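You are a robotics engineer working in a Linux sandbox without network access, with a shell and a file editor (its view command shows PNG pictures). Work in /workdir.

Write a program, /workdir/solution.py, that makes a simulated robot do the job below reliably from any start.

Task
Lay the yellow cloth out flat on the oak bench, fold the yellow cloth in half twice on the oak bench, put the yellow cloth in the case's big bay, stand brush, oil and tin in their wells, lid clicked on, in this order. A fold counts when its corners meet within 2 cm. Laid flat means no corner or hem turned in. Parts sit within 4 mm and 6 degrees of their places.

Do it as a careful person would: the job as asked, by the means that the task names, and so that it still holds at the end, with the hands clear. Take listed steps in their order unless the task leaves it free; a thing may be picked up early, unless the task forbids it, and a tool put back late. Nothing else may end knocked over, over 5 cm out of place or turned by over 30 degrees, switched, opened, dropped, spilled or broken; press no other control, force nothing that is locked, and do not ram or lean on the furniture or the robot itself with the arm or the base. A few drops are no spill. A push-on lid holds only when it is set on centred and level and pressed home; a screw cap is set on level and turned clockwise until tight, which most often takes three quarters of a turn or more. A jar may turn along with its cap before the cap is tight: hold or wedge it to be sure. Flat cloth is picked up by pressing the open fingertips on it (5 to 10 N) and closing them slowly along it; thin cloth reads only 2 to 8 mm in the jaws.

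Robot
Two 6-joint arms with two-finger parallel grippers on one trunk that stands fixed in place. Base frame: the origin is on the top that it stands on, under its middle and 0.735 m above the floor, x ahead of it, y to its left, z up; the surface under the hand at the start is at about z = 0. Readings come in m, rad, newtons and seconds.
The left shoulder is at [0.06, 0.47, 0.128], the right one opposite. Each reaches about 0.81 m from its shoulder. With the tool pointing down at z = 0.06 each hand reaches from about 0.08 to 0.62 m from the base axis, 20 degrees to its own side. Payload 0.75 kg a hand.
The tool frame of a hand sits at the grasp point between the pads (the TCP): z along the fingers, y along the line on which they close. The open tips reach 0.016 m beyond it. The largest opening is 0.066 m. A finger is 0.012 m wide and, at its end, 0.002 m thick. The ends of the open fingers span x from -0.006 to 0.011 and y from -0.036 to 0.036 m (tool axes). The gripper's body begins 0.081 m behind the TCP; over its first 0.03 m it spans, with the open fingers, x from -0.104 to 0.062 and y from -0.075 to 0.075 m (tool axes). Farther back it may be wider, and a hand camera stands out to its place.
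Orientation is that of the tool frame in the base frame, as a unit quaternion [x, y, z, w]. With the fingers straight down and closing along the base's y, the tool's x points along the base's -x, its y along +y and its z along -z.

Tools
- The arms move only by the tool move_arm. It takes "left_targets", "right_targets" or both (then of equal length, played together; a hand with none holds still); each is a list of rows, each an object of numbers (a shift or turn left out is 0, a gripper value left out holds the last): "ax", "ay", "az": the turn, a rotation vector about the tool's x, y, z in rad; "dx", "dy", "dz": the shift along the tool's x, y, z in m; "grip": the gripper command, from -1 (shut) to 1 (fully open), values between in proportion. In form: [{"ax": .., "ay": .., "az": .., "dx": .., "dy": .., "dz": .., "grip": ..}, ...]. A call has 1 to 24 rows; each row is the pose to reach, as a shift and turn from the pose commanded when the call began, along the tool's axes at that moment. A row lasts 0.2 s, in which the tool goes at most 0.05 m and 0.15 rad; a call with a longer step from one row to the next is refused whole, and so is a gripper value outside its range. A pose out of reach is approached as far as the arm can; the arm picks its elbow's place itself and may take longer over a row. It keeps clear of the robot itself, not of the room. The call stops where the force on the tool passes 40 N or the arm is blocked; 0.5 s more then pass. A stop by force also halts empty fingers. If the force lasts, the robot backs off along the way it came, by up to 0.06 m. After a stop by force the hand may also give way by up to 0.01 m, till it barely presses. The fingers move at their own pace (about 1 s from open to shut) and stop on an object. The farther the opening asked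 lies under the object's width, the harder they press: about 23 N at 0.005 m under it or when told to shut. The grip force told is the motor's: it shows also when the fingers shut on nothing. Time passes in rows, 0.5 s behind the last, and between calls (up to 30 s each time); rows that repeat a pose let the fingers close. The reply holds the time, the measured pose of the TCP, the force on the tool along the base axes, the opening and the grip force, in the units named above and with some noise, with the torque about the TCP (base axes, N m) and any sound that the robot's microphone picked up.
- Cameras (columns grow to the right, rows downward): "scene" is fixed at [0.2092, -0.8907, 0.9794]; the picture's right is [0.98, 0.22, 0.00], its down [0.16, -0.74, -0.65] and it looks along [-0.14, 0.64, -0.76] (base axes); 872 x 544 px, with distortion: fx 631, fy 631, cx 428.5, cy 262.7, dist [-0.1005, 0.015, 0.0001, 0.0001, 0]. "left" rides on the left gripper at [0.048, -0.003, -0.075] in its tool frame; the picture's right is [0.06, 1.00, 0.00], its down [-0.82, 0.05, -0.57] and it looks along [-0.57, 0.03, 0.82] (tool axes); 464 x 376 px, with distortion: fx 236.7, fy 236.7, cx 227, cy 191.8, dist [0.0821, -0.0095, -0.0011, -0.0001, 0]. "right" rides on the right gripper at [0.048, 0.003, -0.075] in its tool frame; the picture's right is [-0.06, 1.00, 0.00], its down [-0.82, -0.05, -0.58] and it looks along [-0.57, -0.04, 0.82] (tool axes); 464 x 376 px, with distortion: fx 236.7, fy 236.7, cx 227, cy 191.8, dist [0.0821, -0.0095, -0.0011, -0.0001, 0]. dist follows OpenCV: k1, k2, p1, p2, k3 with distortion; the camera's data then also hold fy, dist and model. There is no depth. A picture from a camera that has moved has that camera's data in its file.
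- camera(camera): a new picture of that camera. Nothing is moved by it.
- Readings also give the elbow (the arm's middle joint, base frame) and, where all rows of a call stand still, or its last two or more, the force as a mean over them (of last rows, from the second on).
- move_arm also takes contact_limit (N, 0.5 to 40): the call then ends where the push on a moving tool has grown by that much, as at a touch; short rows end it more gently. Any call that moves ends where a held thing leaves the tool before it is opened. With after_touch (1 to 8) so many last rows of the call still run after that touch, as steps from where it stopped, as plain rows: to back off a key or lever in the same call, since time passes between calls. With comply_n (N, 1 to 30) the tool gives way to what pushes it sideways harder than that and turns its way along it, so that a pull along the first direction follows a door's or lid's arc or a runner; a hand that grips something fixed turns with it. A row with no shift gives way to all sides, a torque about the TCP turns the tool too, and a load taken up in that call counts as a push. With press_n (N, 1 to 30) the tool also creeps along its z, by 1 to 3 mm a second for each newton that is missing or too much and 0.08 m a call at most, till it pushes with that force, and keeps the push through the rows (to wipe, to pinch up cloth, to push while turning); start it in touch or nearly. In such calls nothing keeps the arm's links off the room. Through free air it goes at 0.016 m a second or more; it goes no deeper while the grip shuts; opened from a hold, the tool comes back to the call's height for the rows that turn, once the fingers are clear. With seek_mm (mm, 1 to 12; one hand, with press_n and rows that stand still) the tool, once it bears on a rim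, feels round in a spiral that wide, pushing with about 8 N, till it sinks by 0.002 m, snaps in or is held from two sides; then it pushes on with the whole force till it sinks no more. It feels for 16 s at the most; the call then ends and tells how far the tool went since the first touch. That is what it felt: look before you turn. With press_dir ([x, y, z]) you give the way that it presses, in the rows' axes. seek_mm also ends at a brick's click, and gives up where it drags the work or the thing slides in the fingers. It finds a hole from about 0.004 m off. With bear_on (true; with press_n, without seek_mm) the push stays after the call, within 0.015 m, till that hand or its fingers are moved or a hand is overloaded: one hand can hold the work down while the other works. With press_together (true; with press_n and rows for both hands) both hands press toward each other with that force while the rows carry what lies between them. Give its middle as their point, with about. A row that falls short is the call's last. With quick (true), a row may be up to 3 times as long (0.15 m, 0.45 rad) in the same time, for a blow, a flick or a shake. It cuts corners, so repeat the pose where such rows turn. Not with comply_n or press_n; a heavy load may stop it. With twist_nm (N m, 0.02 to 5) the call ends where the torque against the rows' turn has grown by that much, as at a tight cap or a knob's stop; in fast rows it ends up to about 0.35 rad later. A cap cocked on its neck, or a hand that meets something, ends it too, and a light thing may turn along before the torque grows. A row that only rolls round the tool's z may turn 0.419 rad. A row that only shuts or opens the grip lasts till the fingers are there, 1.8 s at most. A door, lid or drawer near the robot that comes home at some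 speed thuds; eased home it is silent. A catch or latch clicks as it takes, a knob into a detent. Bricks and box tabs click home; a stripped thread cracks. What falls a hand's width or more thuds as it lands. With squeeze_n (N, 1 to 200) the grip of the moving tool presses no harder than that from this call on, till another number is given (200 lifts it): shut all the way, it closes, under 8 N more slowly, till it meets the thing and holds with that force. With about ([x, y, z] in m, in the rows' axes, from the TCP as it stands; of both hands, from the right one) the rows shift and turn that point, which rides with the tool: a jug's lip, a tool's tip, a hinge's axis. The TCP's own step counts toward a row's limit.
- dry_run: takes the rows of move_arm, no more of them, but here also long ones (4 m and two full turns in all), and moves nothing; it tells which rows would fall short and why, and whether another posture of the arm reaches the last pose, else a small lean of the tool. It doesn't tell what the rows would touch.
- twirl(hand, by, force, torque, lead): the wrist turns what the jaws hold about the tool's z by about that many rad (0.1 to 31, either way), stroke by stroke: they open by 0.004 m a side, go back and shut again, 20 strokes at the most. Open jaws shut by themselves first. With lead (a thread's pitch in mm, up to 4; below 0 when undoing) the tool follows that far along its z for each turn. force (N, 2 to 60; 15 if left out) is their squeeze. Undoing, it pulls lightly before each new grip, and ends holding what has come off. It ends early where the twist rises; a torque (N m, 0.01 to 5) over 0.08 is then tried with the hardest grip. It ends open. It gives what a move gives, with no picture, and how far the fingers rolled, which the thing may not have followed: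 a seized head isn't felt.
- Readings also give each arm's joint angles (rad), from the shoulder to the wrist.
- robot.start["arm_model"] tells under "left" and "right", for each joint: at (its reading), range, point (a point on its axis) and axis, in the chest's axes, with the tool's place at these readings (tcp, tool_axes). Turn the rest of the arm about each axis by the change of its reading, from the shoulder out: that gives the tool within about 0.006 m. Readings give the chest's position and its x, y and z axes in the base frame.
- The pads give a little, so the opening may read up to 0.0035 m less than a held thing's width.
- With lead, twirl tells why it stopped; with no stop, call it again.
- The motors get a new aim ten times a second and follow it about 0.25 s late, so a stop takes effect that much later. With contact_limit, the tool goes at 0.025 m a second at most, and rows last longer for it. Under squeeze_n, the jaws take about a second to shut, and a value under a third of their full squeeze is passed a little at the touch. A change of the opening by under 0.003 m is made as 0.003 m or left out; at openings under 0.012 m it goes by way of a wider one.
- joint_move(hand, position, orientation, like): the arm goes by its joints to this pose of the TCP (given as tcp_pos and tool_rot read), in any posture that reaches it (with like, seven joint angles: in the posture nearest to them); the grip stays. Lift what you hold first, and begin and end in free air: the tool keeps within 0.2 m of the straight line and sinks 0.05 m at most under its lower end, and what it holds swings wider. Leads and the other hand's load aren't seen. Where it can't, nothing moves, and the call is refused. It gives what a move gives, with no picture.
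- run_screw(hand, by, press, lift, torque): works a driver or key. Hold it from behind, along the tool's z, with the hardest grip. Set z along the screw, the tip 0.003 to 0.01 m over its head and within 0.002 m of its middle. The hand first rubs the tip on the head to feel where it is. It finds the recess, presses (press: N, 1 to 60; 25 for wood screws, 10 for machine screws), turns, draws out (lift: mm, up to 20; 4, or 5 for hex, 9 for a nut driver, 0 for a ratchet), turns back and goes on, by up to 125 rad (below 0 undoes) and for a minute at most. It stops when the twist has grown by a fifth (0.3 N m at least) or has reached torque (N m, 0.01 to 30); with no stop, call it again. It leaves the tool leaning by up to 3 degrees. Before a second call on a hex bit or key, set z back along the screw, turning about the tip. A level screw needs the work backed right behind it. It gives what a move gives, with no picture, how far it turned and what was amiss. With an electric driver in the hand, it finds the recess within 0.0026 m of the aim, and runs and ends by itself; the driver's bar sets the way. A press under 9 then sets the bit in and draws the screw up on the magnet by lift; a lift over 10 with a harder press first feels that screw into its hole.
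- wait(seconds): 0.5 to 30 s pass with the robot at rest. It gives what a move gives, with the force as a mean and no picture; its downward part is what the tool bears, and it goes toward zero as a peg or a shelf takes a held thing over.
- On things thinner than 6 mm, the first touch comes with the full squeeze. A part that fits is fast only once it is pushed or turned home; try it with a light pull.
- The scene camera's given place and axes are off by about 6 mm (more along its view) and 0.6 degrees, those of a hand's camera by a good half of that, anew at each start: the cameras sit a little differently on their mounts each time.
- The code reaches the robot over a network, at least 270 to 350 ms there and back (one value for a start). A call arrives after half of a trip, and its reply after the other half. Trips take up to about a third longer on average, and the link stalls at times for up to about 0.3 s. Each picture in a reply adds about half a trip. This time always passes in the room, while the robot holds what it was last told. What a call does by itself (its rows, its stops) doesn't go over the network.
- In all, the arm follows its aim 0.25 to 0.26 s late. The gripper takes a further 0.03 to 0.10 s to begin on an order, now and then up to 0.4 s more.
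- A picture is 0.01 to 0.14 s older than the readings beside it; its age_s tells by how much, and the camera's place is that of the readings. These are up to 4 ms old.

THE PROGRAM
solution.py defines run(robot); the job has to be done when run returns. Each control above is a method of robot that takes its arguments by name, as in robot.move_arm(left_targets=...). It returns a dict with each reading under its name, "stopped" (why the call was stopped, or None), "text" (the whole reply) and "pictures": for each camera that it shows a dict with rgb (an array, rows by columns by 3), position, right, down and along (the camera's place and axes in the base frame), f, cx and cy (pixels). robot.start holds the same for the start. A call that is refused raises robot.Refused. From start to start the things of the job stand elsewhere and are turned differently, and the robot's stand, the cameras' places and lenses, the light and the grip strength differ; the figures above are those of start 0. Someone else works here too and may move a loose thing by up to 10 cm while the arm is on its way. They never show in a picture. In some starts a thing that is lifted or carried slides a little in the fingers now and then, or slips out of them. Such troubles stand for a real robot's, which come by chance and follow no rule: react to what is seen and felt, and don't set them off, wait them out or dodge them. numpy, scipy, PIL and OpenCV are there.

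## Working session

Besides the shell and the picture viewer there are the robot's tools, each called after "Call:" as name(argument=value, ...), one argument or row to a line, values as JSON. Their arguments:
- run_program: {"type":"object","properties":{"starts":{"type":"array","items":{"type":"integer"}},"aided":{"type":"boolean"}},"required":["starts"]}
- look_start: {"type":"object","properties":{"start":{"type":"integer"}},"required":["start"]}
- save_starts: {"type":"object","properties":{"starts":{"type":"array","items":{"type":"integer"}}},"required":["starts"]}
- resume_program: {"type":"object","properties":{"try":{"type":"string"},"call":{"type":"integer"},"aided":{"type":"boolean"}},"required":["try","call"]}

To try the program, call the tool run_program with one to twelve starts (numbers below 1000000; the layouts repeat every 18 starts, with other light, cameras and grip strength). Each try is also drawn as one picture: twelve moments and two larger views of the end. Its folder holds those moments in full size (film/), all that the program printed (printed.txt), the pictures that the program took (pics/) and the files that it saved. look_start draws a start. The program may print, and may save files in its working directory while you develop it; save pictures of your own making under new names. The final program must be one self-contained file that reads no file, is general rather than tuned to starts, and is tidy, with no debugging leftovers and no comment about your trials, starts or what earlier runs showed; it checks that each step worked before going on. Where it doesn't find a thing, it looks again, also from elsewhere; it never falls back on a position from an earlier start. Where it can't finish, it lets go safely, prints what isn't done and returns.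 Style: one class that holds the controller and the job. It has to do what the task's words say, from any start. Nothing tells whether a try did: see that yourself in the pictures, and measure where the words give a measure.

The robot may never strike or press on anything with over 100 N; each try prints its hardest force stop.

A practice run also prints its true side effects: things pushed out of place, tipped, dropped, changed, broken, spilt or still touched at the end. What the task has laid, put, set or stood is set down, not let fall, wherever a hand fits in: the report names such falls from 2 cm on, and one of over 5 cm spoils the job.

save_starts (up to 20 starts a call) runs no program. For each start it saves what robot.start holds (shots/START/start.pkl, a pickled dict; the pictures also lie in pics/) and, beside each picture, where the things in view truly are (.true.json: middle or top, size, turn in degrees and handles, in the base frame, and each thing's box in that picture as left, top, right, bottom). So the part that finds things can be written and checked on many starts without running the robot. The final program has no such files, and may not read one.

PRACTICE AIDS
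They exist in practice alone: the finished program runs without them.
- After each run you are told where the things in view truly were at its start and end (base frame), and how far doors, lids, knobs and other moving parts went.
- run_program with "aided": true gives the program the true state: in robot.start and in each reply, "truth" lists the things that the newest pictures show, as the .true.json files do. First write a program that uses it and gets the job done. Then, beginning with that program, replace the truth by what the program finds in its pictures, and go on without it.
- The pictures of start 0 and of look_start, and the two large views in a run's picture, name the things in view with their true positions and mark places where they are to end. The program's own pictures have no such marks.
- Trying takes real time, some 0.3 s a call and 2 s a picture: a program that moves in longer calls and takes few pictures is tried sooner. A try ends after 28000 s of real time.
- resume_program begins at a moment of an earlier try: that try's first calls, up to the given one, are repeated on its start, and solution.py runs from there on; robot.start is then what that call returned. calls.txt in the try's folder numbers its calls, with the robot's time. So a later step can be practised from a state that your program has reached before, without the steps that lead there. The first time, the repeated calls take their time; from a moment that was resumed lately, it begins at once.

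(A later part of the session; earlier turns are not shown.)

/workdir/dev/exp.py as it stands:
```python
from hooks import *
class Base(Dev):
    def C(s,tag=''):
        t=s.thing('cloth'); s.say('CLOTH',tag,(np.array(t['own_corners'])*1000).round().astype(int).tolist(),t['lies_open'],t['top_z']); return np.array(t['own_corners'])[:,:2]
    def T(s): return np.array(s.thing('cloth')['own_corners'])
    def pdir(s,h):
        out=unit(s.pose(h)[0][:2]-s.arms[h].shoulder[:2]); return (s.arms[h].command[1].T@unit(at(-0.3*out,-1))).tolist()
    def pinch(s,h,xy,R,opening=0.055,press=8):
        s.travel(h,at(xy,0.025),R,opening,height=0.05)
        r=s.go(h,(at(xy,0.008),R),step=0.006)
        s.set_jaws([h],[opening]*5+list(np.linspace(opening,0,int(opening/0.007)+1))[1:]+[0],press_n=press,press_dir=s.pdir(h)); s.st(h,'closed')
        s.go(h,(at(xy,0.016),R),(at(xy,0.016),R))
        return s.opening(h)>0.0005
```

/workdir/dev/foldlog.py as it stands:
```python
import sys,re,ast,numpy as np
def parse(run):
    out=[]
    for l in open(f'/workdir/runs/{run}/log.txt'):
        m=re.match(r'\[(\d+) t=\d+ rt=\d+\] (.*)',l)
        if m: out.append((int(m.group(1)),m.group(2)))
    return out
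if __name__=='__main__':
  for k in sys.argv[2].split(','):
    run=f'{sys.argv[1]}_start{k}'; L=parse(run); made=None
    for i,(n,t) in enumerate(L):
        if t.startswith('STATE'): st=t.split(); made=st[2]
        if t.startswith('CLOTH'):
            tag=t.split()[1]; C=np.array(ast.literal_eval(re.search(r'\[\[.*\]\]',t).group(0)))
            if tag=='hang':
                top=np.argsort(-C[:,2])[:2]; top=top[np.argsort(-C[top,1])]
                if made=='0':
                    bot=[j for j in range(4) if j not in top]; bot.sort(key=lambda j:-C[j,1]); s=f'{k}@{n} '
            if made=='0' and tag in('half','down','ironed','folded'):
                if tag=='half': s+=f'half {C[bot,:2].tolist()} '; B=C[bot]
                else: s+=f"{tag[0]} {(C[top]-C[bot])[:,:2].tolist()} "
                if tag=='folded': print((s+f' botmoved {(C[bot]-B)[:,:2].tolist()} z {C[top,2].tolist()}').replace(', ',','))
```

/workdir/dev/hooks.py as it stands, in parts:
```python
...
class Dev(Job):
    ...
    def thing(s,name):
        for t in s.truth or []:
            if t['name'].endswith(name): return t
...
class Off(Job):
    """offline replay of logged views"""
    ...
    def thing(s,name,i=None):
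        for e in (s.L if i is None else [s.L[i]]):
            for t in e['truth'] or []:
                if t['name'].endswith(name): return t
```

```bash
cd /workdir/dev; cat parts/45_fold* parts/90_work*
```

```text
    # ------------------------------------------------------------------ folding

    def plan_first_fold(self, box):
        """How the hands take the two far corners of the flat cloth, or None."""
        ends = [box.tips[np.argmax(box.tips @ [1, side])] for side in (1, -1)]
        inward = heading(ends[0] - ends[1]) + np.pi / 2
        plans = [(0.8 * (left + right), self.plan_bites([cloth_tip(ends[0], inward + np.pi / 4 + left),
                                                         cloth_tip(ends[1], inward - np.pi / 4 - right)], (1, -1)))
                 for left, right in product((0.0, 0.25, 0.5), repeat=2)]
        return min((plan for plan in plans if plan[1]), key=lambda plan: plan[0] + plan[1].cost, default=(0, None))[1]

    def plan_second_fold(self, box):
        """How the hands take the right end of the folded strip, at its open corners and at its fold; or None."""
        far, near = (np.argmax(box.tips @ way) for way in ([1, -1], [-1, -1]))
        inward = heading(box.corners[far] - box.corners[near]) + np.pi / 2
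        plans = [(0.8 * (left + right), self.plan_bites([cloth_tip(box.tips[far], inward + 0.65 + left, layers=2),
                                                         cloth_tip(box.tips[near], inward - 0.7 + right, layers=2)], (1, -1)))
                 for left, right in product((0.0, 0.2), (0.0, 0.25))]
        return min((plan for plan in plans if plan[1]), key=lambda plan: plan[0] + plan[1].cost, default=(0, None))[1]

    def corner_ahead(self, view, side, line, z):
        """The left (`side` 1) or right (-1) corner of the cloth that lies on the bench beyond x = `line`, or None."""
        cloth = self.map_cloth([view], z)
        if cloth is None or (cloth.outline[:, 0] > line).sum() < 30:
            return None
        reach = np.where(cloth.outline[:, 0] > line, cloth.outline @ [1.0, side], -np.inf)
        corner = cloth.outline[reach.argmax()]
        around = project(view, edge_ring(at(corner, z), 0.006, 12)[0])
        seen = in_picture(view, around).all() and sample(view.robot, around).max() < 0.5
        angle = tip_angles(cloth.outline, 14)[reach.argmax()]
        self.note("corner", view.camera, side, corner, seen, angle)
        return corner if seen and angle < 2.5 else None

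    def lay_lower_half(self, fold, yaws):
        """Draw the hanging cloth backwards over the bench; returns its trailing corners if they lie well."""
        looking = {"left": -fold.looking, "right": fold.looking}
        stages = [(0.37, 0.34, 0.0), (0.32, 0.3, 0.0), (0.25, 0.27, 0.0), (0.18, 0.25, 0.3), (0.09, 0.205, 0.7),
                  (0.0, 0.15, 1.0), (0.035, 0.14, 1.0)]
        self.move_pair(*[self.pair(np.add(fold.back, [x, 0.0]), fold.span, z,
                                   {hand: yaws[hand] + share * (looking[hand] - yaws[hand]) for hand in HANDS},
                                   lean=np.array([0.2 * share, 0.0])) for x, z, share in stages], step=0.02)
        self.call("wait", seconds=0.5)
        views = [self.look(hand) for hand in HANDS]
        self.gaps('half')
        sighted = [[self.corner_ahead(view, side, fold.back[0] + 0.1, LAYER * fold.layers) for view in views[::side]]
                   for side in (1, -1)]
        for left, right in product(*sighted):
            if left is not None and right is not None and abs(norm(left - right) - fold.width) < 0.025:
                return np.array([left, right])
        return None

    def took_all(self, bites):
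        """Raise the pinched edge to see that no layer stays on the bench; if one does, put the edge back."""
        left, right = bites.left, bites.right
        middle, yaws = (left.grip + right.grip) / 2, {"left": left.yaw, "right": right.yaw}
        span, angle = norm(left.grip - right.grip), heading(left.grip - right.grip)
        inward = along(angle + np.pi / 2)
        self.move_pair(self.pair(middle + 0.025 * inward, span, 0.06, yaws, angle), step=0.015)
        self.C("raised")
        if self.holds_cloth(*HANDS) and not self.left_behind("left", left) and not self.left_behind("right", right):
            return True
        self.move_pair(*[self.pair(middle, span, z, yaws, angle) for z in (0.03, 0.012)], step=0.015)
        self.let_go_flat(left.layers, -inward, CORNER_SPOTS)
        return False

    def fold(self, fold, bites):
        """Hang the cloth from an edge, lay its lower half down backwards and its upper half forwards onto it.

        Returns the corners beneath, which the held ones were put on, or None.
        """
        if not self.take(bites):
            return None
        if fold.layers > 1 and not self.took_all(bites):
            return None
        swing = wrap(np.pi / 2 - heading(bites.left.grip - bites.right.grip))
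        yaws = {"left": bites.left.yaw + swing, "right": bites.right.yaw + swing}
        self.hang(bites, np.add(fold.back, [0.3, 0.0]), fold.span, yaws)
        self.gaps('hang')
        for tries_left in (2, 1, 0):
            corners = self.lay_lower_half(fold, yaws)
            if corners is not None or not tries_left or not self.holds_cloth(*HANDS):
                break
            self.move_pair(*[self.pair(np.add(fold.back, [x, 0.0]), fold.span, z, yaws) for x, z in ((0.12, 0.28), (0.25, 0.35))])
        if corners is None or not self.holds_cloth(*HANDS):
            self.move_pair(self.pair(np.add(fold.back, [0.0, 0.0]), fold.span, 0.012, yaws), step=0.02)
            self.let_go(*HANDS)
            return None
        angle = heading(corners[0] - corners[1])
        forward = along(angle - np.pi / 2)
        start = np.add(fold.back, [0.035, 0.0])
        target = corners[0] - fold.inset[0] * forward - (fold.inset[1] + fold.span / 2) * along(angle)
        turned = {hand: yaw + angle - np.pi / 2 for hand, yaw in yaws.items()}
        self.move_pair(*[self.pair(start + share * (target - start), fold.span, z, turned,
                                   np.pi / 2 + min(1, 2 * share) * (angle - np.pi / 2))
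                         for share, z in ((0.35, 0.125), (0.6, 0.1), (0.82, 0.06), (0.96, 0.03))], step=0.02)
        self.move_pair(self.pair(target, fold.span, 0.008 + 2 * LAYER * fold.layers, turned, angle), step=0.01)
        self.gaps('down'); self.st('left'); self.st('right')
        held = self.holds_cloth(*HANDS)
        self.let_go_flat(2 * fold.layers, forward, CORNER_SPOTS)
        self.gaps('folded')
        return corners if held else None

    def count_folds(self, cloth, box):
        """How often the cloth lies folded, going by its outline; None unless it is flat or neatly folded."""
        if box is None:
            return None
        short, long = sorted((box.sides[::2], box.sides[1::2]), key=sum)
        if short.min() > 0.29 and cloth.area > 0.089 and box.bulge < 0.012:
            return 0 if (box.blunt < np.where(box.points < 2.05, 0.028, 0.016)).all() else None
        if long.min() > 0.29 and 0.135 < short.min() and short.max() < 0.175 and box.bulge < 0.014:
            return 1
        if box.sides.min() > 0.13 and box.sides.max() < 0.185 and box.bulge < 0.02:
            return 2
        return None

    def pack_cloth(self):
        """Lay the cloth flat, fold it twice and put it in the bay, starting over where a step has gone wrong."""
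        made, spot = None, None
        for _ in range(ROUNDS):
            cloth = self.survey_cloth(spot, 0.003 + LAYER * (made or 0))
            box = self.fit_box(cloth)
            seen = self.count_folds(cloth, box)
            self.state_log(cloth, box, seen, made)
            made = seen if seen in (0, made) else None
            if made == 2:
                self.find_case()
                if self.stow(box):
                    if self.lies_in_bay():
                        return
                    made, spot = None, None
                continue
            bites = None if made is None else (self.plan_first_fold, self.plan_second_fold)[made](box)
            if bites:
                made += self.fold(FOLDS[made], bites) is not None
                self.last_round = SimpleNamespace(points=[np.add(FOLDS[0].back, [0.05, y]) for y in (-0.15, 0.15)], edge=True, area=1.0)
                spot = np.add(FOLDS[made == 2].back, [0.11, 0.0])
                continue
            plan = self.choose_spread(cloth)
            self.maps[-1]["tips"] = plan and plan.tips
            if plan is None or self.ground(np.c_[cloth.outline, 0 * cloth.outline[:, 0]]).mean() > 0.3 * CASE_BLOCK:
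                self.fetch(cloth)
            else:
                self.spread(cloth, plan)
            made, spot = None, CLOTH_SPOT
        raise Unfinished("the cloth could not be laid flat, folded and put in the bay")

    def stow(self, box):
        """Draw the folded cloth by the middle of its right edge over the case's wall into the bay; says whether it took it."""
        hand = "right"
        far, near = (box.corners[np.argmax(box.corners @ way)] for way in ([1, -1], [-1, -1]))
        inward = heading(far - near) + np.pi / 2
        bite = self.plan_bite(hand, cloth_tip((far + near) / 2, inward, layers=4, pointed=False), -1)
        self.park("left")
        if bite is None or not self.pinch(hand, bite):
            self.let_go(hand)
            return False
        self.go(hand, (at(bite.grip + 0.015 * along(inward), 0.055), bite.rotation), step=0.015)
        self.gaps('raised')
        self.left_behind(hand, bite)
        start, goal = bite.grip, self.from_case(BAY_MIDDLE + [0.0, -0.045, 0.0])[:2]
        swing = wrap(self.case[2] + np.pi / 2 - inward)
        tips = [(at(start + [min(1, 2 * share), share] * (goal - start), z), min(1, 2 * share))
                for share, z in ((0.1, 0.06), (0.5, 0.06), (0.75, 0.055), (0.92, 0.04), (1.0, 0.02))]
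        self.go(hand, *[(tip, self.upright(hand, tip, bite.yaw + share * swing)) for tip, share in tips], step=0.012)
        self.gaps('in')
        self.let_go(hand)
        self.gaps('bay')
        return True

    def lies_in_bay(self):
        """Look whether the cloth lies folded between the bay's walls."""
        cloth = self.map_cloth([self.find_case()], 0.012)
        if cloth is None:
            return False
        local = (cloth.outline - self.case[:2]) @ about_z(self.case[2])[:2, :2]
        box = self.fit_box(cloth)
        self.state_log(cloth, box, self.count_folds(cloth, box), 'bay')
        self.note("bay margin", (BAY_HALF - np.abs(local - BAY_MIDDLE[:2]).max(0)))
        return (np.abs(local - BAY_MIDDLE[:2]) < BAY_HALF).all() and self.count_folds(cloth, box) == 2

    # ------------------------------------------------------------------ the job

    def clear_hands(self):
        """Set down whatever the hands still hold, and take them out of the way."""
        for hand in HANDS:
            tip, rotation = self.pose(hand)
            if self.reading[f"{hand}_grip_force"] > 5 and self.opening(hand) > 0.0005:
                self.go(hand, (at(tip, min(tip[2], 0.07)), rotation), step=0.01, contact_limit=15)
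                self.descend(hand, 0.07)
                self.let_go(hand)
        self.park(*HANDS)

    def work(self):
        to_do = ["cloth", "brush", "oil", "tin", "lid"]
        try:
            self.cal()
            self.find(*THINGS)
            self.clear_bench()
            self.ck('cleared')
            self.pack_cloth()
            to_do.remove("cloth")
            self.ck('cloth')
            for name in to_do[:]:
                self.pack(name)
                to_do.remove(name)
        except (Unfinished, self.robot.Refused) as trouble:
            print(f"Stopped: {trouble}. Not packed: {', '.join(to_do)}.")
        self.clear_hands()


def run(robot):
    Job(robot).work()
```

```bash
cd /workdir/dev; cat parts/30_cloth_see*; cat hooks.py exp4.py exp5.py; cat l.sh
```

```text
    # ------------------------------------------------------------------ seeing the cloth

    def map_cloth(self, views, z=0.003):
        """The cloth's outline from above, as these views show it, or None."""
        points = grid(*MAP_RANGE, 0.001, z)
        total, weights, close = (np.zeros(points.shape[:2], np.float32) for _ in range(3))
        for view in views:
            pixels = project(view, points)
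            rays = view.pos - points
            steep = rays[..., 2] / norm(rays)
            seen = in_picture(view, pixels) & (sample(view.robot, pixels) < 0.5) & (rays @ view.rot[:, 2] < 0)
            weight = seen * steep**8 / rays[..., 2] ** 3
            total += weight * sample(view.yellowness - view.redness, pixels)
            weights += weight
            if view.camera in HANDS:
                close = np.maximum(close, seen * steep)
        yellow = total / (weights + 1e-9)
        count, labels = cv2.connectedComponents(cv2.morphologyEx((yellow > 0.34).astype(np.uint8), cv2.MORPH_OPEN, disc(1)))
        strong = np.bincount(labels[yellow > 0.55], minlength=count)
        strong[0] = 0
        if strong.max() < 3000:
            return None
        parts = np.isin(labels, np.flatnonzero((strong > 150) & (strong > 0.4 * np.bincount(labels.ravel()))))
        joined = cv2.morphologyEx((parts | (labels == strong.argmax())).astype(np.uint8), cv2.MORPH_CLOSE, disc(3))
        border = max(cv2.findContours(joined, cv2.RETR_EXTERNAL, cv2.CHAIN_APPROX_NONE)[0], key=cv2.contourArea)
        mask = cv2.fillPoly(np.zeros_like(joined), [border], 1)
        outline = resample(gaussian_filter1d(map_points(border[:, 0, ::-1]), 1.2, axis=0, mode="wrap"))
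        area = cross(outline, np.roll(outline, -1, 0)).sum() / 2
        rim = cv2.morphologyEx(mask, cv2.MORPH_GRADIENT, disc(8))
        return SimpleNamespace(outline=outline if area > 0 else outline[::-1], area=abs(area), mask=mask, views=views,
                               middle=map_points(np.argwhere(mask).mean(0)), unseen=rim & (close < 0.8))

    def look_down(self, hand, spot, height):
        """A view of a spot from above it; the other hand makes room."""
        tip = at(spot, height)
        toward = heading(spot - SHOULDERS[hand])
        choices = [(tip - at(back * along(toward), 0.0), toward + shift) for back in np.arange(0.0, 0.25, 0.03)
                   for shift in (0.0, 0.8, -0.8)]
        poses = [(point, hand_viewing(point, at(spot, 0.0), yaw)) for point, yaw in choices]
        pose = next((pose for pose in poses if self.slack(hand, *pose) > 0.05 and room_gap(*pose) > 0.01), None)
        if pose is None:
            return None
        self.make_room(other(hand), pose)
        self.travel(hand, *pose, OPEN)
        return self.look(hand)

    def make_room(self, hand, pose):
        """Park this hand if it is near a pose that the other one is to take."""
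        if hands_gap(self.pose(hand), pose) < 0.12 or norm(self.pose(hand)[0][:2] - pose[0][:2]) < 0.3:
            self.park(hand)

    def survey_cloth(self, spot=None, z=0.003):
        """Map the cloth, looking down on it until all of its outline is seen."""
        views = [self.look("scene")]
        cloth = self.map_cloth(views, z)
        spots = [cloth.middle] if spot is None and cloth else [] if spot is None else [spot]
        spots += [CLOTH_SPOT + [0.0, y] for y in (0.0, 0.2, -0.2)]
        for _ in range(6):
            hand = "left" if spots[0][1] > -0.03 else "right"
            view = self.look_down(hand, spots.pop(0), 0.27)
            views += [view] if view else []
            cloth = self.map_cloth(views, z)
            if cloth:
                count, _, stats, middles = cv2.connectedComponentsWithStats(cloth.unseen)
                if count == 1 or stats[1:, 4].max() < 150:
                    break
                spots = [map_points(middles[1 + stats[1:, 4].argmax(), ::-1])]
            elif not spots:
                break
        if cloth is None:
            raise Unfinished("the cloth was not found")
        return cloth

    def cloth_tips(self, cloth):
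        """Tips of the outline: place, way inward, and how much each looks like a true corner."""
        outline = cloth.outline
        fine, middle, coarse = (tip_angles(outline, reach) for reach in (7, 15, 30))
        blend = fine + middle + 0.5 * coarse
        tips = []
        for k in np.flatnonzero((blend == minimum_filter1d(blend, 41, mode="wrap")) & (middle < 2.6)):
            ahead, behind = (unit(outline[(k + step) % len(outline)] - outline[k]) for step in (28, -28))
            inward = heading(ahead) + coarse[k] / 2
            score = -2.0 * max(0, fine[k] - 1.8) - 1.5 * max(0, middle[k] - 1.75) - max(0, abs(coarse[k] - 1.55) - 0.25)
            tips.append(cloth_tip(outline[k], wrap(inward), pointed=middle[k] < 2.1, score=score))
        return tips

    def fit_box(self, cloth):
        """The outline as a four-sided figure: its corners, and how far the outline strays from it."""
        outline = cloth.outline
        corners = cv2.boxPoints(cv2.minAreaRect((outline * 1000).astype(np.float32))).astype(float) / 1000
        if cross(corners[1] - corners[0], corners[2] - corners[1]) < 0:
            corners = corners[::-1]
        marks = [int(norm(outline - corner).argmin()) for corner in corners]
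        lines, bulge = [], 0.0
        for start, end in zip(marks, np.roll(marks, -1)):
            side = np.roll(outline, -start, 0)[:(end - start) % len(outline)]
            if len(side) < 40:
                return None
            line = cv2.fitLine(side[12:-12].astype(np.float32), cv2.DIST_L1, 0, 1e-4, 1e-4).ravel().astype(float)
            lines.append((line[2:], line[:2]))
            bulge = max(bulge, np.abs(cross(line[:2], side[12:-12] - line[2:])).max())
        corners = np.array([p + d * cross(q - p, e) / (cross(d, e) + 1e-9)
                            for (p, d), (q, e) in zip(lines, lines[-1:] + lines[:-1])])
        return SimpleNamespace(corners=corners, tips=outline[marks], bulge=bulge,
                               sides=norm(np.roll(corners, -1, 0) - corners),
                               blunt=np.array([norm(outline - corner).min() for corner in corners]),
                               points=minimum_filter1d(tip_angles(outline, 10), 13, mode="wrap")[marks])

import sys,time,pickle,copy,traceback,os; sys.path.insert(0,'/workdir/dev')
from job import *
import job as J
np.set_printoptions(precision=4, suppress=True, linewidth=170)
class Dev(Job):
    """logging wrapper: log.txt, log.pkl (views), checkpoints ck_<call>.pkl"""
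    def __init__(s,robot,resume=None):
        if resume:
            s.__dict__.update(pickle.load(open(resume,'rb'))); s.robot=robot
            if 'left_tcp_pos' in robot.start: s.reading=robot.start
        else:
            s.n=0; s.truth=robot.start.get('truth'); s.start0=robot.start; Job.__init__(s,robot)
        s.views=[]; s.t0=time.time(); s.f=open('log.txt','w',buffering=1); s.tag=''
    def say(s,*a): print(f"[{s.n} t={s.reading['clock']:.0f} rt={time.time()-s.t0:.0f}]",*a,file=s.f)
    def note(s,*a): s.say(*a)
    def call(s,control,**k):
        s.n+=1; r=Job.call(s,control,**k)
        if r.get('truth'): s.truth=r['truth']
        if control!='camera':
            ex=[l[:150] for l in r['text'].split('\n') if l and not l.startswith(('left_','right_','chest','clock','stops so far','left joints','right joints'))]
            if ex: s.say('   !',ex)
        return r
    def thing(s,name):
        for t in s.truth or []:
            if t['name'].endswith(name): return t
    def look(s,camera):
        v=Job.look(s,camera); cl=s.thing('cloth')
        e={k:x for k,x in v.__dict__.items() if k in('camera','dist','lens','given','angles','opening','pos','rot','tool')}
        e.update(png=cv2.imencode('.png',v.rgb)[1],tag=s.tag or sys._getframe(1).f_code.co_name,truth=s.truth,n=s.n); s.views.append(e)
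        s.say(f'  pic {len(s.views)-1} {camera} {e["tag"]}',(cl['own_corners'],cl['lies_open']) if cl else ''); s.tag=''
        return v
    def pic(s,camera,tag=''): s.tag=tag or '-'; return s.look(camera)
    def st(s,h,tag=''):
        r=s.reading; p=s.pose(h)[0]; s.say(tag,h,p,'off',((p-s.arms[h].goal[0])*1e3).round(1),'F',r[h+'_force'],'open',r[h+'_opening'],r[h+'_grip_force'])
    def cal(s):
        """cached calibration"""
        import hashlib
        key=hashlib.md5(np.round(s.start0['pictures']['scene']['position'],4).tobytes()+np.round(s.start0['left_tcp_pos'],2).tobytes()).hexdigest()[:8]
        f=f'/workdir/cache/{key}.pkl'
        if os.path.exists(f):
            s.__dict__.update(pickle.load(open(f,'rb')))
            for h in HANDS: s.sync(h)
            s.park(*HANDS)
        else:
            s.calibrate()
            s.say([(x.view.camera[0],len(x.points),round(float(np.sqrt(np.mean(s.misfit(x,s.case,None)**2))),1)) for x in s.sightings if x.thing=='case'])
            for x in s.sightings:
                for k in ('rgb','light','redness','yellowness','case_red','robot'): x.view.__dict__.pop(k,None)
            pickle.dump({k:getattr(s,k) for k in ('errors','case','wood','sightings')},open(f,'wb'))
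            s.park(*HANDS)
        s.say('case',s.case); [s.say(k,(v*1e3).round(0)) for k,v in s.errors.items()]
    def state(s):
        d={k:v for k,v in s.__dict__.items() if k not in('robot','views','f','t0')}
        return d
    def ck(s,tag=''):
        pickle.dump(s.state(),open(f'ck_{s.n}.pkl','wb')); s.say('CHECKPOINT',tag,s.n)
    def finish(s):
        d=s.state(); d['sightings']=[]
        pickle.dump(dict(views=s.views,state=d),open('log.pkl','wb')); s.say('END')
def launch(cls,robot,resume=None):
    s=cls(robot,resume)
    try: s.work()
    except Exception: traceback.print_exc(file=s.f); print(traceback.format_exc().strip().split("\n")[-1][:100])
    finally: s.finish()
class Off(Job):
    """offline replay of logged views"""
    def __init__(s,run):
        L=pickle.load(open(f'/workdir/runs/{run}/log.pkl','rb')); s.__dict__.update(L['state']); s.L=L['views']
    def note(s,*a): print(*a)
    def view(s,i,relocate=True):
        e=s.L[i]; v=SimpleNamespace(**e); v.rgb=cv2.imdecode(e['png'],1)
        if relocate: s.locate(v,s.errors[v.camera])
        s.colour(v); return v
    def thing(s,name,i=None):
        for e in (s.L if i is None else [s.L[i]]):
            for t in e['truth'] or []:
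                if t['name'].endswith(name): return t
from exp import *
import re
def here(): return int(re.search(r'start(\d+)',os.getcwd()).group(1)) if 'start' in os.getcwd() else -1
FULL={'brush':'brush','oil':'bottle','tin':'wax tin','lid':'lid'}
mm=lambda a:np.round(np.asarray(a)*1e3).astype(int).tolist()
class M(Dev):
    C=Base.C; T=Base.T
    def __init__(s,*a):
        Dev.__init__(s,*a); s.maps=[]; s.i0=0
    def gaps(s,tag):
        T=s.T(); s.C(tag); s.say('GAPS',tag,[(i,j,int(norm(T[i]-T[j])*1e3)) for i,j in combinations(range(4),2) if norm(T[i]-T[j])<0.12])
    def survey_cloth(s,*a,**k):
        s.i0=len(s.views); return Dev.survey_cloth(s,*a,**k)
    def state_log(s,cl,b,seen,made):
        s.gaps('survey'); s.say('STATE seen',seen,'made',made,'area',round(cl.area,4),'open',s.thing('cloth')['lies_open'],b and (mm(b.sides),mm(b.bulge),mm(b.blunt),b.points.round(1).tolist()))
        s.maps.append(dict(views=range(s.i0,len(s.views)),tips=None,truth=s.T(),tag=f'{seen}')); s.made=made; s.ck('survey')
    def tr(s,name):
        t=s.thing(FULL[name])
        if t: s.__dict__.setdefault('last',{})[name]=t
        return s.last[name]
    def tt(s,name,hand,goal=None):
        t=s.tr(name); f=at(t['centre'],t['foot_top_z'][0]); tip,R=s.pose(hand)
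        s.say('   TRUE',name,(f*1e3).round(),'tilt',t['tilt'],'model-true',((tip+R@s.held-f)*1e3).round(1),'' if goal is None else ('true-goal',((f-goal)*1e3).round(1)))
    def true_feet(s):
        for n in THINGS:
            try: t=s.tr(n); s.feet[n]=at(t['centre'],0)
            except Exception: s.say('no truth',n)
class N(M):
    def old(s,run,n):
        o=Off(run); m=[m for m in o.maps if o.L[m['views'][-1]]['n']==n][0]
        cl=s.map_cloth([o.view(i) for i in m['views']],0.003+LAYER*(s.made or 0)); return cl,s.fit_box(cl)
    def slow_pinch(s,hand,bite,force=8,stages=(0.0,.3,.55,.8,1.0)):
        s.travel(hand, at(bite.spot, 0.0) - 0.06 * bite.rotation[:, 2], bite.rotation, OPEN, height=0.09)
        s.aim_bite(bite, s.sight_tip(hand,bite), bite.layers)
        spot, rotation, opening = bite.spot, bite.rotation, bite.opening
        s.go(hand, *[(at(spot, z), rotation, opening) for z in (0.035, 0.006 + LAYER * bite.layers)], step=0.008)
        last=0
        for st in stages:
            position, axes = s.arms[hand].command
            shares=np.zeros(4) if st==0 else np.linspace(last,st,4)[1:]
            s.send({hand: [(position + (share-last) * at(bite.grip - spot, 0.0), axes, (1 - share) * opening) for share in shares]}, press_n=force, press_dir=s.press_way(hand),bear_on=True)
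            last=st; s.st(hand,f'stage {st}'); s.C(); s.pic(hand,f'{st}')
        for z in (0.025,0.06,0.12):
            s.go(hand,(at(bite.grip+0.3*(z-.025)*along(bite.inward),z),rotation),step=0.02); s.C(f'z{z}'); s.pic(hand,f'z{z}')
    def edge_trial(s,hand,point,inward,sense,opening=0.06,outside=0.008,roll=0.06,force=8,pics=True,lift=0.09):
        tip=cloth_tip(np.array(point),inward,2,False,opening); tip.outside=outside
        b=s.plan_bite(hand,tip,sense); s.make_room(other(hand),(at(b.spot,.05),b.rotation))
        s.travel(hand, at(b.spot, 0.06), b.rotation, OPEN, height=0.09)
        s.aim_bite(b, s.sight_tip(hand,b), 2)
        R=hand_down(b.yaw,b.tilt*along(b.yaw)+roll*along(inward)); s.C('before')
        s.go(hand, *[(at(b.spot, z), R, opening) for z in (0.035, 0.008)], step=0.008)
        position, axes = s.arms[hand].command
        shares = np.r_[np.zeros(4), np.linspace(0, 1, int(opening / 0.007) + 1), np.ones(3)]
        s.send({hand: [(position + share * at(b.grip - b.spot, 0.0), axes, (1 - share) * opening) for share in shares]}, press_n=force, press_dir=s.press_way(hand))
        s.st(hand,f'closed tilt {b.tilt} grip {mm(b.grip)}'); s.C('closed'); pics and s.pic(hand,'closed')
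        g=s.pose(hand)[0][:2]
        s.go(hand,(at(g,0.025),R),(at(g+0.025*along(inward),lift),R),step=0.015); s.C('up'); s.pic(hand,'up')
        s.go(hand,(at(g,0.025),R),(at(g,0.01),R),step=0.015)
        s.go(hand,(at(g-0.012*along(inward),0.01),R,0.024),(at(g-0.02*along(inward),0.02),R,0.024),(at(g-0.04*along(inward),0.035),R,0.024),(at(g-0.04*along(inward),0.06),R,OPEN),step=0.006); s.C('released')
        pics and s.pic(hand,'rel')
    def watch(s,target,tip=(.37,.0,.07),hand='left'):
        tip=np.array(tip); best=max(((min(s.slack(hand,tip,R),.3)-.1*abs(d),R) for d in (0,.3,-.3,.6,-.6) for R in [hand_viewing(tip,np.array(target),heading(np.array(target)-tip)+np.pi+d)]),key=lambda e:e[0])
        best2=max(((min(s.slack(hand,tip,R),.3)-.1*abs(d),R) for d in (0,.3,-.3,.6,-.6) for R in [hand_viewing(tip,np.array(target),heading(np.array(target)-tip)+d)]),key=lambda e:e[0])
        R=best2[1] if best2[0]>0.03 else best[1]
        s.travel(hand,tip,R,OPEN,height=.1)
    def roll_pinch(s,hand,b,h,cap=0.015,force=8,stages=((0,.0),(0,.3),(.3,.6),(.6,1.)),eye='left'):
        s.travel(hand, at(b.spot, 0.06), b.rotation, OPEN, height=0.09)
        s.aim_bite(b, s.sight_tip(hand,b), b.layers); w=b.opening
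        def P(share):
            roll=h/np.clip((1-share)*w,cap,w-b.outside-.006)
            return at(b.spot+share*(b.grip-b.spot),0), hand_down(b.yaw,b.tilt*along(b.yaw)+roll*along(b.inward))
        s.go(hand, *[(at(b.spot, z), P(0)[1], w) for z in (0.035, 0.011)], step=0.008)
        for a,e in stages:
            position, axes = s.arms[hand].command; t0,R0=P(a)
            shares=np.r_[np.zeros(4*(a==0)),np.linspace(a,e,int((e-a)*w/.006)+2)[1:],np.ones(4*(e==1))]
            rows=[(position+(t-R@TIP)-(t0-R0@TIP),R@R0.T@axes,(1-k)*w) for k in shares for t,R in [P(k)]]
            s.send({hand:rows},press_n=force,press_dir=s.press_way(hand),**({'bear_on':True} if e<1 else {}))
            s.st(hand,f'stage {e}'); eye and s.pic(eye,f'{e}'); s.pic(hand,f'{e}')
        s.go(hand,(at(b.grip,0.02),b.rotation),(at(b.grip+0.01*along(b.inward),0.055),b.rotation),step=0.012); s.st(hand,'up'); s.C('up'); eye and s.pic(eye,'up'); s.pic(hand,'up')
from exp4 import *
class P(M):
    def tt(s,plan,tag):
        name=plan.name
        try: t=s.tr(name)
        except Exception: return s.say('no truth',name)
        f=at(t['centre'],t['foot_top_z'][0]); line=f'{tag} {name} true {mm(f)} tilt {t["tilt"]} model {mm(s.held_foot(plan))} open {s.opening(plan.hand)} F {s.reading[plan.hand+"_force"]}'
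        c=s.thing('care case')
        if c and f[1]<-.15:
            cs=np.r_[c['centre'][:2],np.radians(c['yaw']+90)]
            if name=='lid' and s.thing('wax tin'): g=np.array(s.thing('wax tin')['centre'])
            else: g=s.from_case([*WELLS[name if name!='lid' else 'tin'][:2],0],cs)
            line+=f' OFF {mm((f-g)[:2])} case {mm(cs[:2])},{c["yaw"]}'
        s.say(line)
    def rel(s,plan,foot,seen):
        if foot is None or seen is None or not s.truth: return
        try:
            t=s.tr(plan.name); c=s.thing('care case'); cs=np.r_[c['centre'][:2],np.radians(c['yaw']+90)]
            g=np.array(s.tr('tin')['centre']) if plan.name=='lid' else s.from_case([*WELLS[plan.name][:2],0],cs)
            e=((foot-seen)-(np.array(t['centre'])-g))[:2]; f=-unit(plan.last[:2,0])
            s.say('REL',plan.name,'measured-true fwd %.1f left %.1f'%(e@f*1e3,cross(f,e)*1e3),'dz',mm(foot[2]-t['foot_top_z'][0]),'tilt',t['tilt'])
        except Exception as x: s.say('rel?',repr(x))
    def things(s):
        for n in THINGS:
            t=s.thing(FULL[n]); s.say('  final',n,t and (mm(t['centre']),t['tilt'],t['foot_top_z']),'model',mm(s.feet.get(n,np.zeros(3))))
#!/bin/bash
# l.sh RUN [pattern to drop]
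grep -v "stops so far.[^,]*,[^,]*$\|  pic \|CHECKPOINT" /workdir/runs/$1/log.txt | grep -v "${2:-zzzz}" | sed -E 's/ t=[0-9]+ rt=[0-9]+//; s/, /,/g; s/ +/ /g' | cut -c1-170
```

```bash
cd /workdir/dev; cat summ.py f2.py maps.py pics.py ear.py ed.py t11.py; ls ../runs | tail -30; cat ../start0/pics/000_scene.true.json 2>/dev/null | head -60; ls ../start0/pics
```

```text
import sys,re,ast,numpy as np
from foldlog import parse
from itertools import combinations
def summ(run):
    out=''
    for n,t in parse(run):
        if t.startswith('CLOTH'):
            C=np.array(ast.literal_eval(re.search(r'\[\[.*\]\]',t).group(0)))
            d=sorted(int(np.linalg.norm(a-b)) for a,b in combinations(C,2))
            if ' span ' in t: out+=f' span{float(t.split()[2])*1e3:.0f}'
            tag=t.split()[1]
            if tag in('hang','half','raised','in'): out+=' '+tag
            if tag in('folded','bay'): out+=f' {tag}{d[:2] if d[2]>120 else [d[-1]]}'
        if t.startswith('STATE'):
            w=t.split(); m=re.search(r'\(\[(.*?)\], (\d+), \[(.*?)\]',t)
            out+=f"\n @{n} {w[2][0]}/{w[4][0]} {float(w[8])*100:.0f}% "+(f"[{m[1]}]b{m[2]} [{m[3]}]".replace(', ',',') if m and float(w[8])>.9 or m and w[4]!='None' else '')+' >'
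        if t.startswith('pinch') and 'False' in t: out+=' miss'+t.split()[1][0].upper()
        if t.startswith('sighted') and 'None' in t: out+=' nosight'
        if t.startswith('left behind') and float(t.split()[-1])>.3: out+=' LB'+t.split()[2][0]+t.split()[-1][:4]
        if ' ! ' in ' '+t and 'heard' not in t: out+=' !'+t.strip()[4:34]
        if t.startswith('tight'): out+=' tight'
    return out
if __name__=='__main__':
    for k in sys.argv[2].split(','): print('==',k,summ(f'{sys.argv[1]}_start{k}'))
import sys,re,ast,glob,numpy as np
from foldlog import parse
for run in sorted(r.split('/')[-1] for p in sys.argv[1].split(',') for r in glob.glob(f'/workdir/runs/{p}*')):
    L=parse(run); on=False; last=None
    for n,t in L:
        if t.startswith('STATE'):
            if on: print(s)
            on=t.split()[2]=='1' and t.split()[4]=='1'
            if on:
                C=last; o=np.argsort(-C[:,1]); A=sorted(o[:2],key=lambda j:-C[j,2]); B=sorted(o[2:],key=lambda j:-C[j,2]); s=f'{run[:3]}_{run[9:]}@{n} A{A[0]}{A[1]} {(C[A[0]]-C[A[1]]).tolist()} B{(C[B[0]]-C[B[1]]).tolist()}'; seen=set()
        if t.startswith('CLOTH'):
            last=C=np.array(ast.literal_eval(re.search(r'\[\[.*\]\]',t).group(0))); tag=t.split()[1]
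            if on and tag in('hang','half') and tag not in seen: seen.add(tag); s+=f'\n     {tag} A{(C[A[0]]-C[A[1]]).tolist()} B{(C[B[0]]-C[B[1]]).tolist()}'
            if on and tag in('folded',): s+=f'\n     end '+str([(C[j]-C[A[0]]*[1,1,0]).tolist() for j in (*A,*B)])
    if on: print(s)
import sys; sys.path.insert(0,'/workdir/dev')
from hooks import *
from mont import mont
from show import findrun
def top(o,views,xr=(0.0,0.58),yr=(-0.22,0.30),z=0.003):
    P=grid(xr,yr,0.001,z); best=np.zeros(P.shape[:2]); im=np.zeros(P.shape[:2]+(3,),np.uint8)
    for v in views:
        px=project(v,P); r=v.pos-P; w=(in_picture(v,px)&(sample(v.robot,px)<.5))*(r[...,2]/norm(r))**8/r[...,2]**3
        c=cv2.remap(v.rgb[...,::-1].copy(),px[...,0].astype(np.float32),px[...,1].astype(np.float32),cv2.INTER_LINEAR)
        im[w>best]=c[w>best]; best=np.maximum(best,w)
    return np.ascontiguousarray(im[::-1,::-1]),lambda p:(int(round((yr[1]-p[1])*1000-1)),int(round((xr[1]-p[0])*1000-1)))
if __name__=='__main__':
    ims=[]
    for run in sys.argv[1].split(','):
        run=findrun(run); o=Off(run)
        for j,m in enumerate(o.maps):
            if len(sys.argv)>4 and j not in [q%len(o.maps) for q in eval(sys.argv[4])]: continue
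            V=[o.view(i) for i in m['views']]; cl=o.map_cloth(V); im,f=top(o,V)
            cv2.polylines(im,[np.array([f(p) for p in cl.outline])],True,(255,255,255),1)
            for t in o.cloth_tips(cl): cv2.putText(im,f'{t.score:.1f}',f(t.point-0.02*along(t.inward)+[0,.015]),0,.6,(0,255,0),2)
            for k,c in enumerate(m['truth']): cv2.circle(im,f(c),5,(255,0,0),2)
            for t in m['tips'] or []: cv2.arrowedLine(im,f(t.point),f(t.point+0.03*along(t.inward)),(0,0,255),2)
            ims.append((im,f"{run.split('start')[1]}:{j} n={len(V)} {m.get('tag','')}"))
    cv2.imwrite('/workdir/tmp/a.png',mont(ims,int(sys.argv[2]),int(sys.argv[3])))
from hooks import *
from mont import mont
# pics.py run:lo:hi[:tag],... cols w
ims=[]
for a in sys.argv[1].split(','):
    run,lo,hi,*tag=a.split(':'); o=Off(run)
    for i,e in enumerate(o.L):
        if int(lo)<=e['n']<=int(hi) and e['camera']!='scene' and (not tag or e['tag'].startswith(tag[0])):
            v=o.view(i); im=cv2.convertScaleAbs(v.rgb[...,::-1].copy(),alpha=1.2); cl=o.thing('cloth',i)
            for k,(u,w) in enumerate(project(v,cl['own_corners']) if cl else []):
                if abs(u)<2000 and abs(w)<2000: cv2.circle(im,(int(u),int(w)),3,(255,0,0),1); cv2.putText(im,str(k),(int(u)+4,int(w)-4),0,.4,(255,0,0),1)
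            ims.append((im,f"{run[9:]}@{e['n']} {v.camera[0]} {v.tag}"))
cv2.imwrite('/workdir/tmp/a.png',mont(ims,int(sys.argv[2]),int(sys.argv[3])))
from hooks import *
from mont import mont
# crops round the true corners in hand-camera pictures
ims=[]
for a in sys.argv[1].split(','):
    run,c,lo,hi=a.split(':'); o=Off(run); c=int(c)
    for i,e in enumerate(o.L):
        if int(lo)<=e['n']<=int(hi) and e['camera']!='scene' and (e['tag']=='sight_tip' or len(sys.argv)>4):
            v=o.view(i); p=np.array(o.thing('cloth',i)['own_corners'][c]); u=project(v,p)
            if norm(p-v.pos)<(.2 if len(sys.argv)<5 else float(sys.argv[4])) and in_picture(v,u,20):
                im=cv2.resize(cv2.getRectSubPix(v.rgb[...,::-1].copy(),(150,150),tuple(map(float,u))),None,fx=2,fy=2,interpolation=cv2.INTER_CUBIC)
                im=cv2.convertScaleAbs(im,alpha=1.5); cv2.circle(im,(150,150),3,(255,0,0),1); ims.append((im,f"{run[9:]}@{e['n']} z{p[2]*1e3:.0f}"))
cv2.imwrite('/workdir/tmp/a.png',mont(ims,int(sys.argv[2]),int(sys.argv[3])))
def sub(p,pairs):
    p='/workdir/dev/parts/'+p; s=open(p).read()
    for a,b in pairs:
        assert s.count(a)==1,(p,a,s.count(a))
        s=s.replace(a,b)
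    open(p,'w').write(s)
def between(p,start,end,new):
    p='/workdir/dev/parts/'+p; s=open(p).read(); i=s.index(start); j=s.index(end,i) if end else len(s)
    open(p,'w').write(s[:i]+new+s[j:])
H,MO,CA,SEE,DO,FO,TS,TD,WK='00_head.py','10_motion.py','20_calib.py','30_cloth_see.py','40_cloth_do.py','45_fold.py','50_things_see.py','60_things_do.py','90_work.py'
import sys; sys.path.insert(0,'/workdir/dev'); sys.path.insert(0,'/workdir')
from fake import *
import solution
os.chdir('/workdir/tmp')
E=solution.Exp
E.calibrate_on=lambda s,h,L:[s.aim(h,*x) for x in L]
E.cal=E.calibrate
E.ck=lambda s,t='':0
E.find=lambda s,*n:s.feet.update({k:np.array([.3+.05*i,.45,0]) for i,k in enumerate(n)})
E.pack=lambda s,n:0
E.follow_case=lambda s,*a:True
E.sight_tip=lambda s,h,b:b.point
seq=iter([None,None,0,1,2,2,2,None,None,None,None]+[None]*20)
boxes=iter([None,None,[[.47,.18],[.17,.18],[.17,-.12],[.47,-.12]],[[.33,.22],[.175,.22],[.175,-.08],[.33,-.08]],[[.33,.07],[.175,.07],[.175,-.08],[.33,-.08]]]+[None]*20)
def fb(s,cl):
    c=next(boxes)
    if c is None: return None
    c=np.array(c); return SimpleNamespace(corners=c,tips=c,sides=np.ones(4),bulge=0.,blunt=np.zeros(4),points=np.zeros(4))
E.fit_box=fb
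E.count_folds=lambda s,c,b:next(seq)
first=[1]
E.choose_spread=lambda s,c:(first.pop() and None) if first else Job.choose_spread(s,c)
E.left_behind=lambda s,h,b:False
E.corner_ahead=lambda s,v,sd,l,z:np.array([l+.08,(.25 if sd>0 else -.055) if z<.003 else (.04 if sd>0 else -.11)])
J.ROUNDS=6
solution.run(Fake(int(sys.argv[1]) if len(sys.argv)>1 else 7))
049_start16
049_start17
049_start2
049_start5
049_start6
049_start8
049_start9
050_start0
050_start10
050_start17
050_start5
050_start7
050_start8
050_start9
051_start0
051_start10
051_start17
051_start7
051_start8
051_start9
052_start1
052_start11
052_start12
052_start13
052_start14
052_start2
052_start3
052_start4
052_start5
052_start6
000_left.json
000_left.png
000_right.json
000_right.png
000_scene.json
000_scene.png
```

```bash
cd /workdir/dev; python3 -c "
from hooks import *
o=Off('052_start3')
for i in (len(o.L)-1,):
    print(o.thing('cloth',i))
"; ls ../runs/052_start3; cat ../runs/052_start3/printed.txt | tail -30; cat exp.py; python3 summ.py 052 2,3,4,12,13
```

```text
{'name': 'yellow cloth', 'centre': [0.254, -0.071, 0.004], 'corners': [[0.311, -0.162, 0.013], [0.342, -0.006, 0.006], [0.187, 0.014, 0.005], [0.163, -0.139, 0.001]], 'top_z': 0.02, 'own_corners': [[0.335, -0.013, 0.013], [0.322, 0.004, 0.001], [0.342, -0.006, 0.006], [0.334, -0.018, 0.011]], 'lies_open': 0.27}
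calls.txt
ck_111.pkl
ck_149.pkl
ck_185.pkl
ck_218.pkl
ck_227.pkl
ck_236.pkl
ck_245.pkl
ck_254.pkl
ck_263.pkl
ck_272.pkl
ck_281.pkl
ck_290.pkl
ck_60.pkl
ck_65.pkl
ck_74.pkl
film
film.png
log.pkl
log.txt
pics
printed.txt
solution.py
Stopped: the cloth could not be laid flat, folded and put in the bay. Not packed: cloth, brush, oil, tin, lid.
from hooks import *
class Base(Dev):
    def C(s,tag=''):
        t=s.thing('cloth'); s.say('CLOTH',tag,(np.array(t['own_corners'])*1000).round().astype(int).tolist(),t['lies_open'],t['top_z']); return np.array(t['own_corners'])[:,:2]
    def T(s): return np.array(s.thing('cloth')['own_corners'])
    def pdir(s,h):
        out=unit(s.pose(h)[0][:2]-s.arms[h].shoulder[:2]); return (s.arms[h].command[1].T@unit(at(-0.3*out,-1))).tolist()
    def pinch(s,h,xy,R,opening=0.055,press=8):
        s.travel(h,at(xy,0.025),R,opening,height=0.05)
        r=s.go(h,(at(xy,0.008),R),step=0.006)
        s.set_jaws([h],[opening]*5+list(np.linspace(opening,0,int(opening/0.007)+1))[1:]+[0],press_n=press,press_dir=s.pdir(h)); s.st(h,'closed')
        s.go(h,(at(xy,0.016),R),(at(xy,0.016),R))
        return s.opening(h)>0.0005
== 2 
 @73 N/N 30%  > span336
 @106 N/N 44%  > !stopped in row 3 (left hand):  span319
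 @138 N/N 41%  > span342
 @168 N/N 46%  > span287
 @203 N/N 79%  > span276
 @237 0/N 97% [315,314,306,313]b10 [12,9,12,8] > hang half half half
 @278 N/0 74% [319,239,312,224]b5 [4,3,12,2] > span282
 @310 N/N 76%  > span289
 @344 0/N 97% [315,308,319,311]b8 [15,8,9,8] > hang half folded[21, 30]
 @377 1/1 52% [154,322,156,318]b6 [3,8,10,7] > raised hang half half half
 @424 N/1 42% [157,263,202,206]b20 [5,3,22,1] > span130
 @451 N/N 60%  > span162
 @476 N/N 65%  > span176
 @504 N/N 64%  > span292
== 3 
 @65 N/N 28%  > nosight
 @74 N/N 28%  > span207
 @111 N/N 84%  > span282
 @149 0/N 98% [317,322,308,311]b7 [14,4,4,6] > tight missR tight hang half folded[5, 21]
 @185 1/1 51% [316,154,315,155]b6 [1,8,7,8] > raised hang half folded[26]
 @218 2/2 27% [157,173,161,157]b10 [6,10,12,3] > !right hand out of reach, appro
 @227 2/2 27% [158,174,160,157]b10 [6,10,12,2] > !right hand out of reach, appro
 @236 2/2 27% [158,174,160,157]b10 [6,10,12,2] > !right hand out of reach, appro
 @245 2/2 27% [157,173,160,157]b10 [6,9,12,2] > !right hand out of reach, appro
 @254 2/2 27% [158,173,160,157]b10 [6,10,11,2] > !right hand out of reach, appro
 @263 2/2 27% [158,174,160,157]b10 [6,10,11,2] > !right hand out of reach, appro
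 @272 2/2 27% [157,174,161,157]b10 [6,10,11,2] > !right hand out of reach, appro
 @281 2/2 27% [158,173,160,157]b10 [6,10,11,2] > !right hand out of reach, appro
 @290 2/2 27% [158,174,160,157]b10 [6,10,12,2] > !right hand out of reach, appro
== 4 
 @99 N/N 26%  > span340
 @136 N/N 40%  > span283
 @169 N/N 87%  > span292
 @202 N/N 86%  > span279
 @240 N/N 93% [311,311,312,314]b35 [3,3,54,8] > span279
 @276 0/N 97% [308,317,314,317]b4 [3,12,5,7] > hang half half half
 @317 N/0 72% [320,235,320,210]b12 [2,9,5,9] > span273
 @353 N/N 77%  > span291
 @390 N/N 81%  > span282
 @424 0/N 100% [315,326,313,317]b5 [4,9,7,3] > hang half folded[11, 14]
 @457 1/1 50% [322,154,323,155]b3 [0,6,3,4] > raised hang half half half
 @500 N/1 40% [167,238,162,249]b10 [4,3,5,24] > span98
 @525 N/N 38%  > span125
 @548 N/N 66%  > span278
== 12 
 @78 N/N 35%  > span347
 @114 N/N 43%  > span276
 @147 N/N 84%  > span274
 @178 N/N 90%  > span269
 @214 N/N 99% [316,310,317,313]b8 [6,6,17,5] > span276
 @245 0/N 97% [303,308,318,316]b8 [12,12,11,8] > hang half folded[8, 8]
 @277 1/1 49% [322,153,309,156]b4 [6,4,2,6] > raised hang half folded[61]
 @308 2/2 29% [170,161,170,160]b13 [1,3,5,18] > raised in bay[68]
 @323 2/b 29% [181,160,179,153]b11 [6,4,9,14] >
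 @326 N/N 29%  >
 @339 N/N 22%  > span234
 @369 N/N 48%  > span275
 @404 N/N 71%  > span230
 @432 N/N 84%  > span245
 @471 N/N 95% [300,311,310,309]b12 [9,22,9,14] > span280
== 13 
 @83 N/N 30%  > span299
 @119 N/N 46%  > span200
 @148 N/N 58%  > missL span240
 @192 N/N 66%  > span268
 @231 0/N 92% [310,292,296,311]b7 [12,7,1,13] > hang half folded[6, 9]
 @263 1/1 50% [320,149,315,153]b9 [1,4,6,15] > raised hang half folded[43]
 @295 N/2 28% [161,159,176,176]b22 [1,2,6,27] > nosight
 @319 2/N 26%  > span82
 @343 2/N 26%  > span199
 @376 N/N 32%  > span234
 @411 N/N 65%  > span224
 @442 N/N 65%  > span249
 @478 0/N 95% [310,310,310,306]b6 [13,5,13,6] > hang half folded[11, 24]
 @512 1/1 50% [317,155,312,153]b8 [3,5,2,10] > raised hang half folded[38]
```

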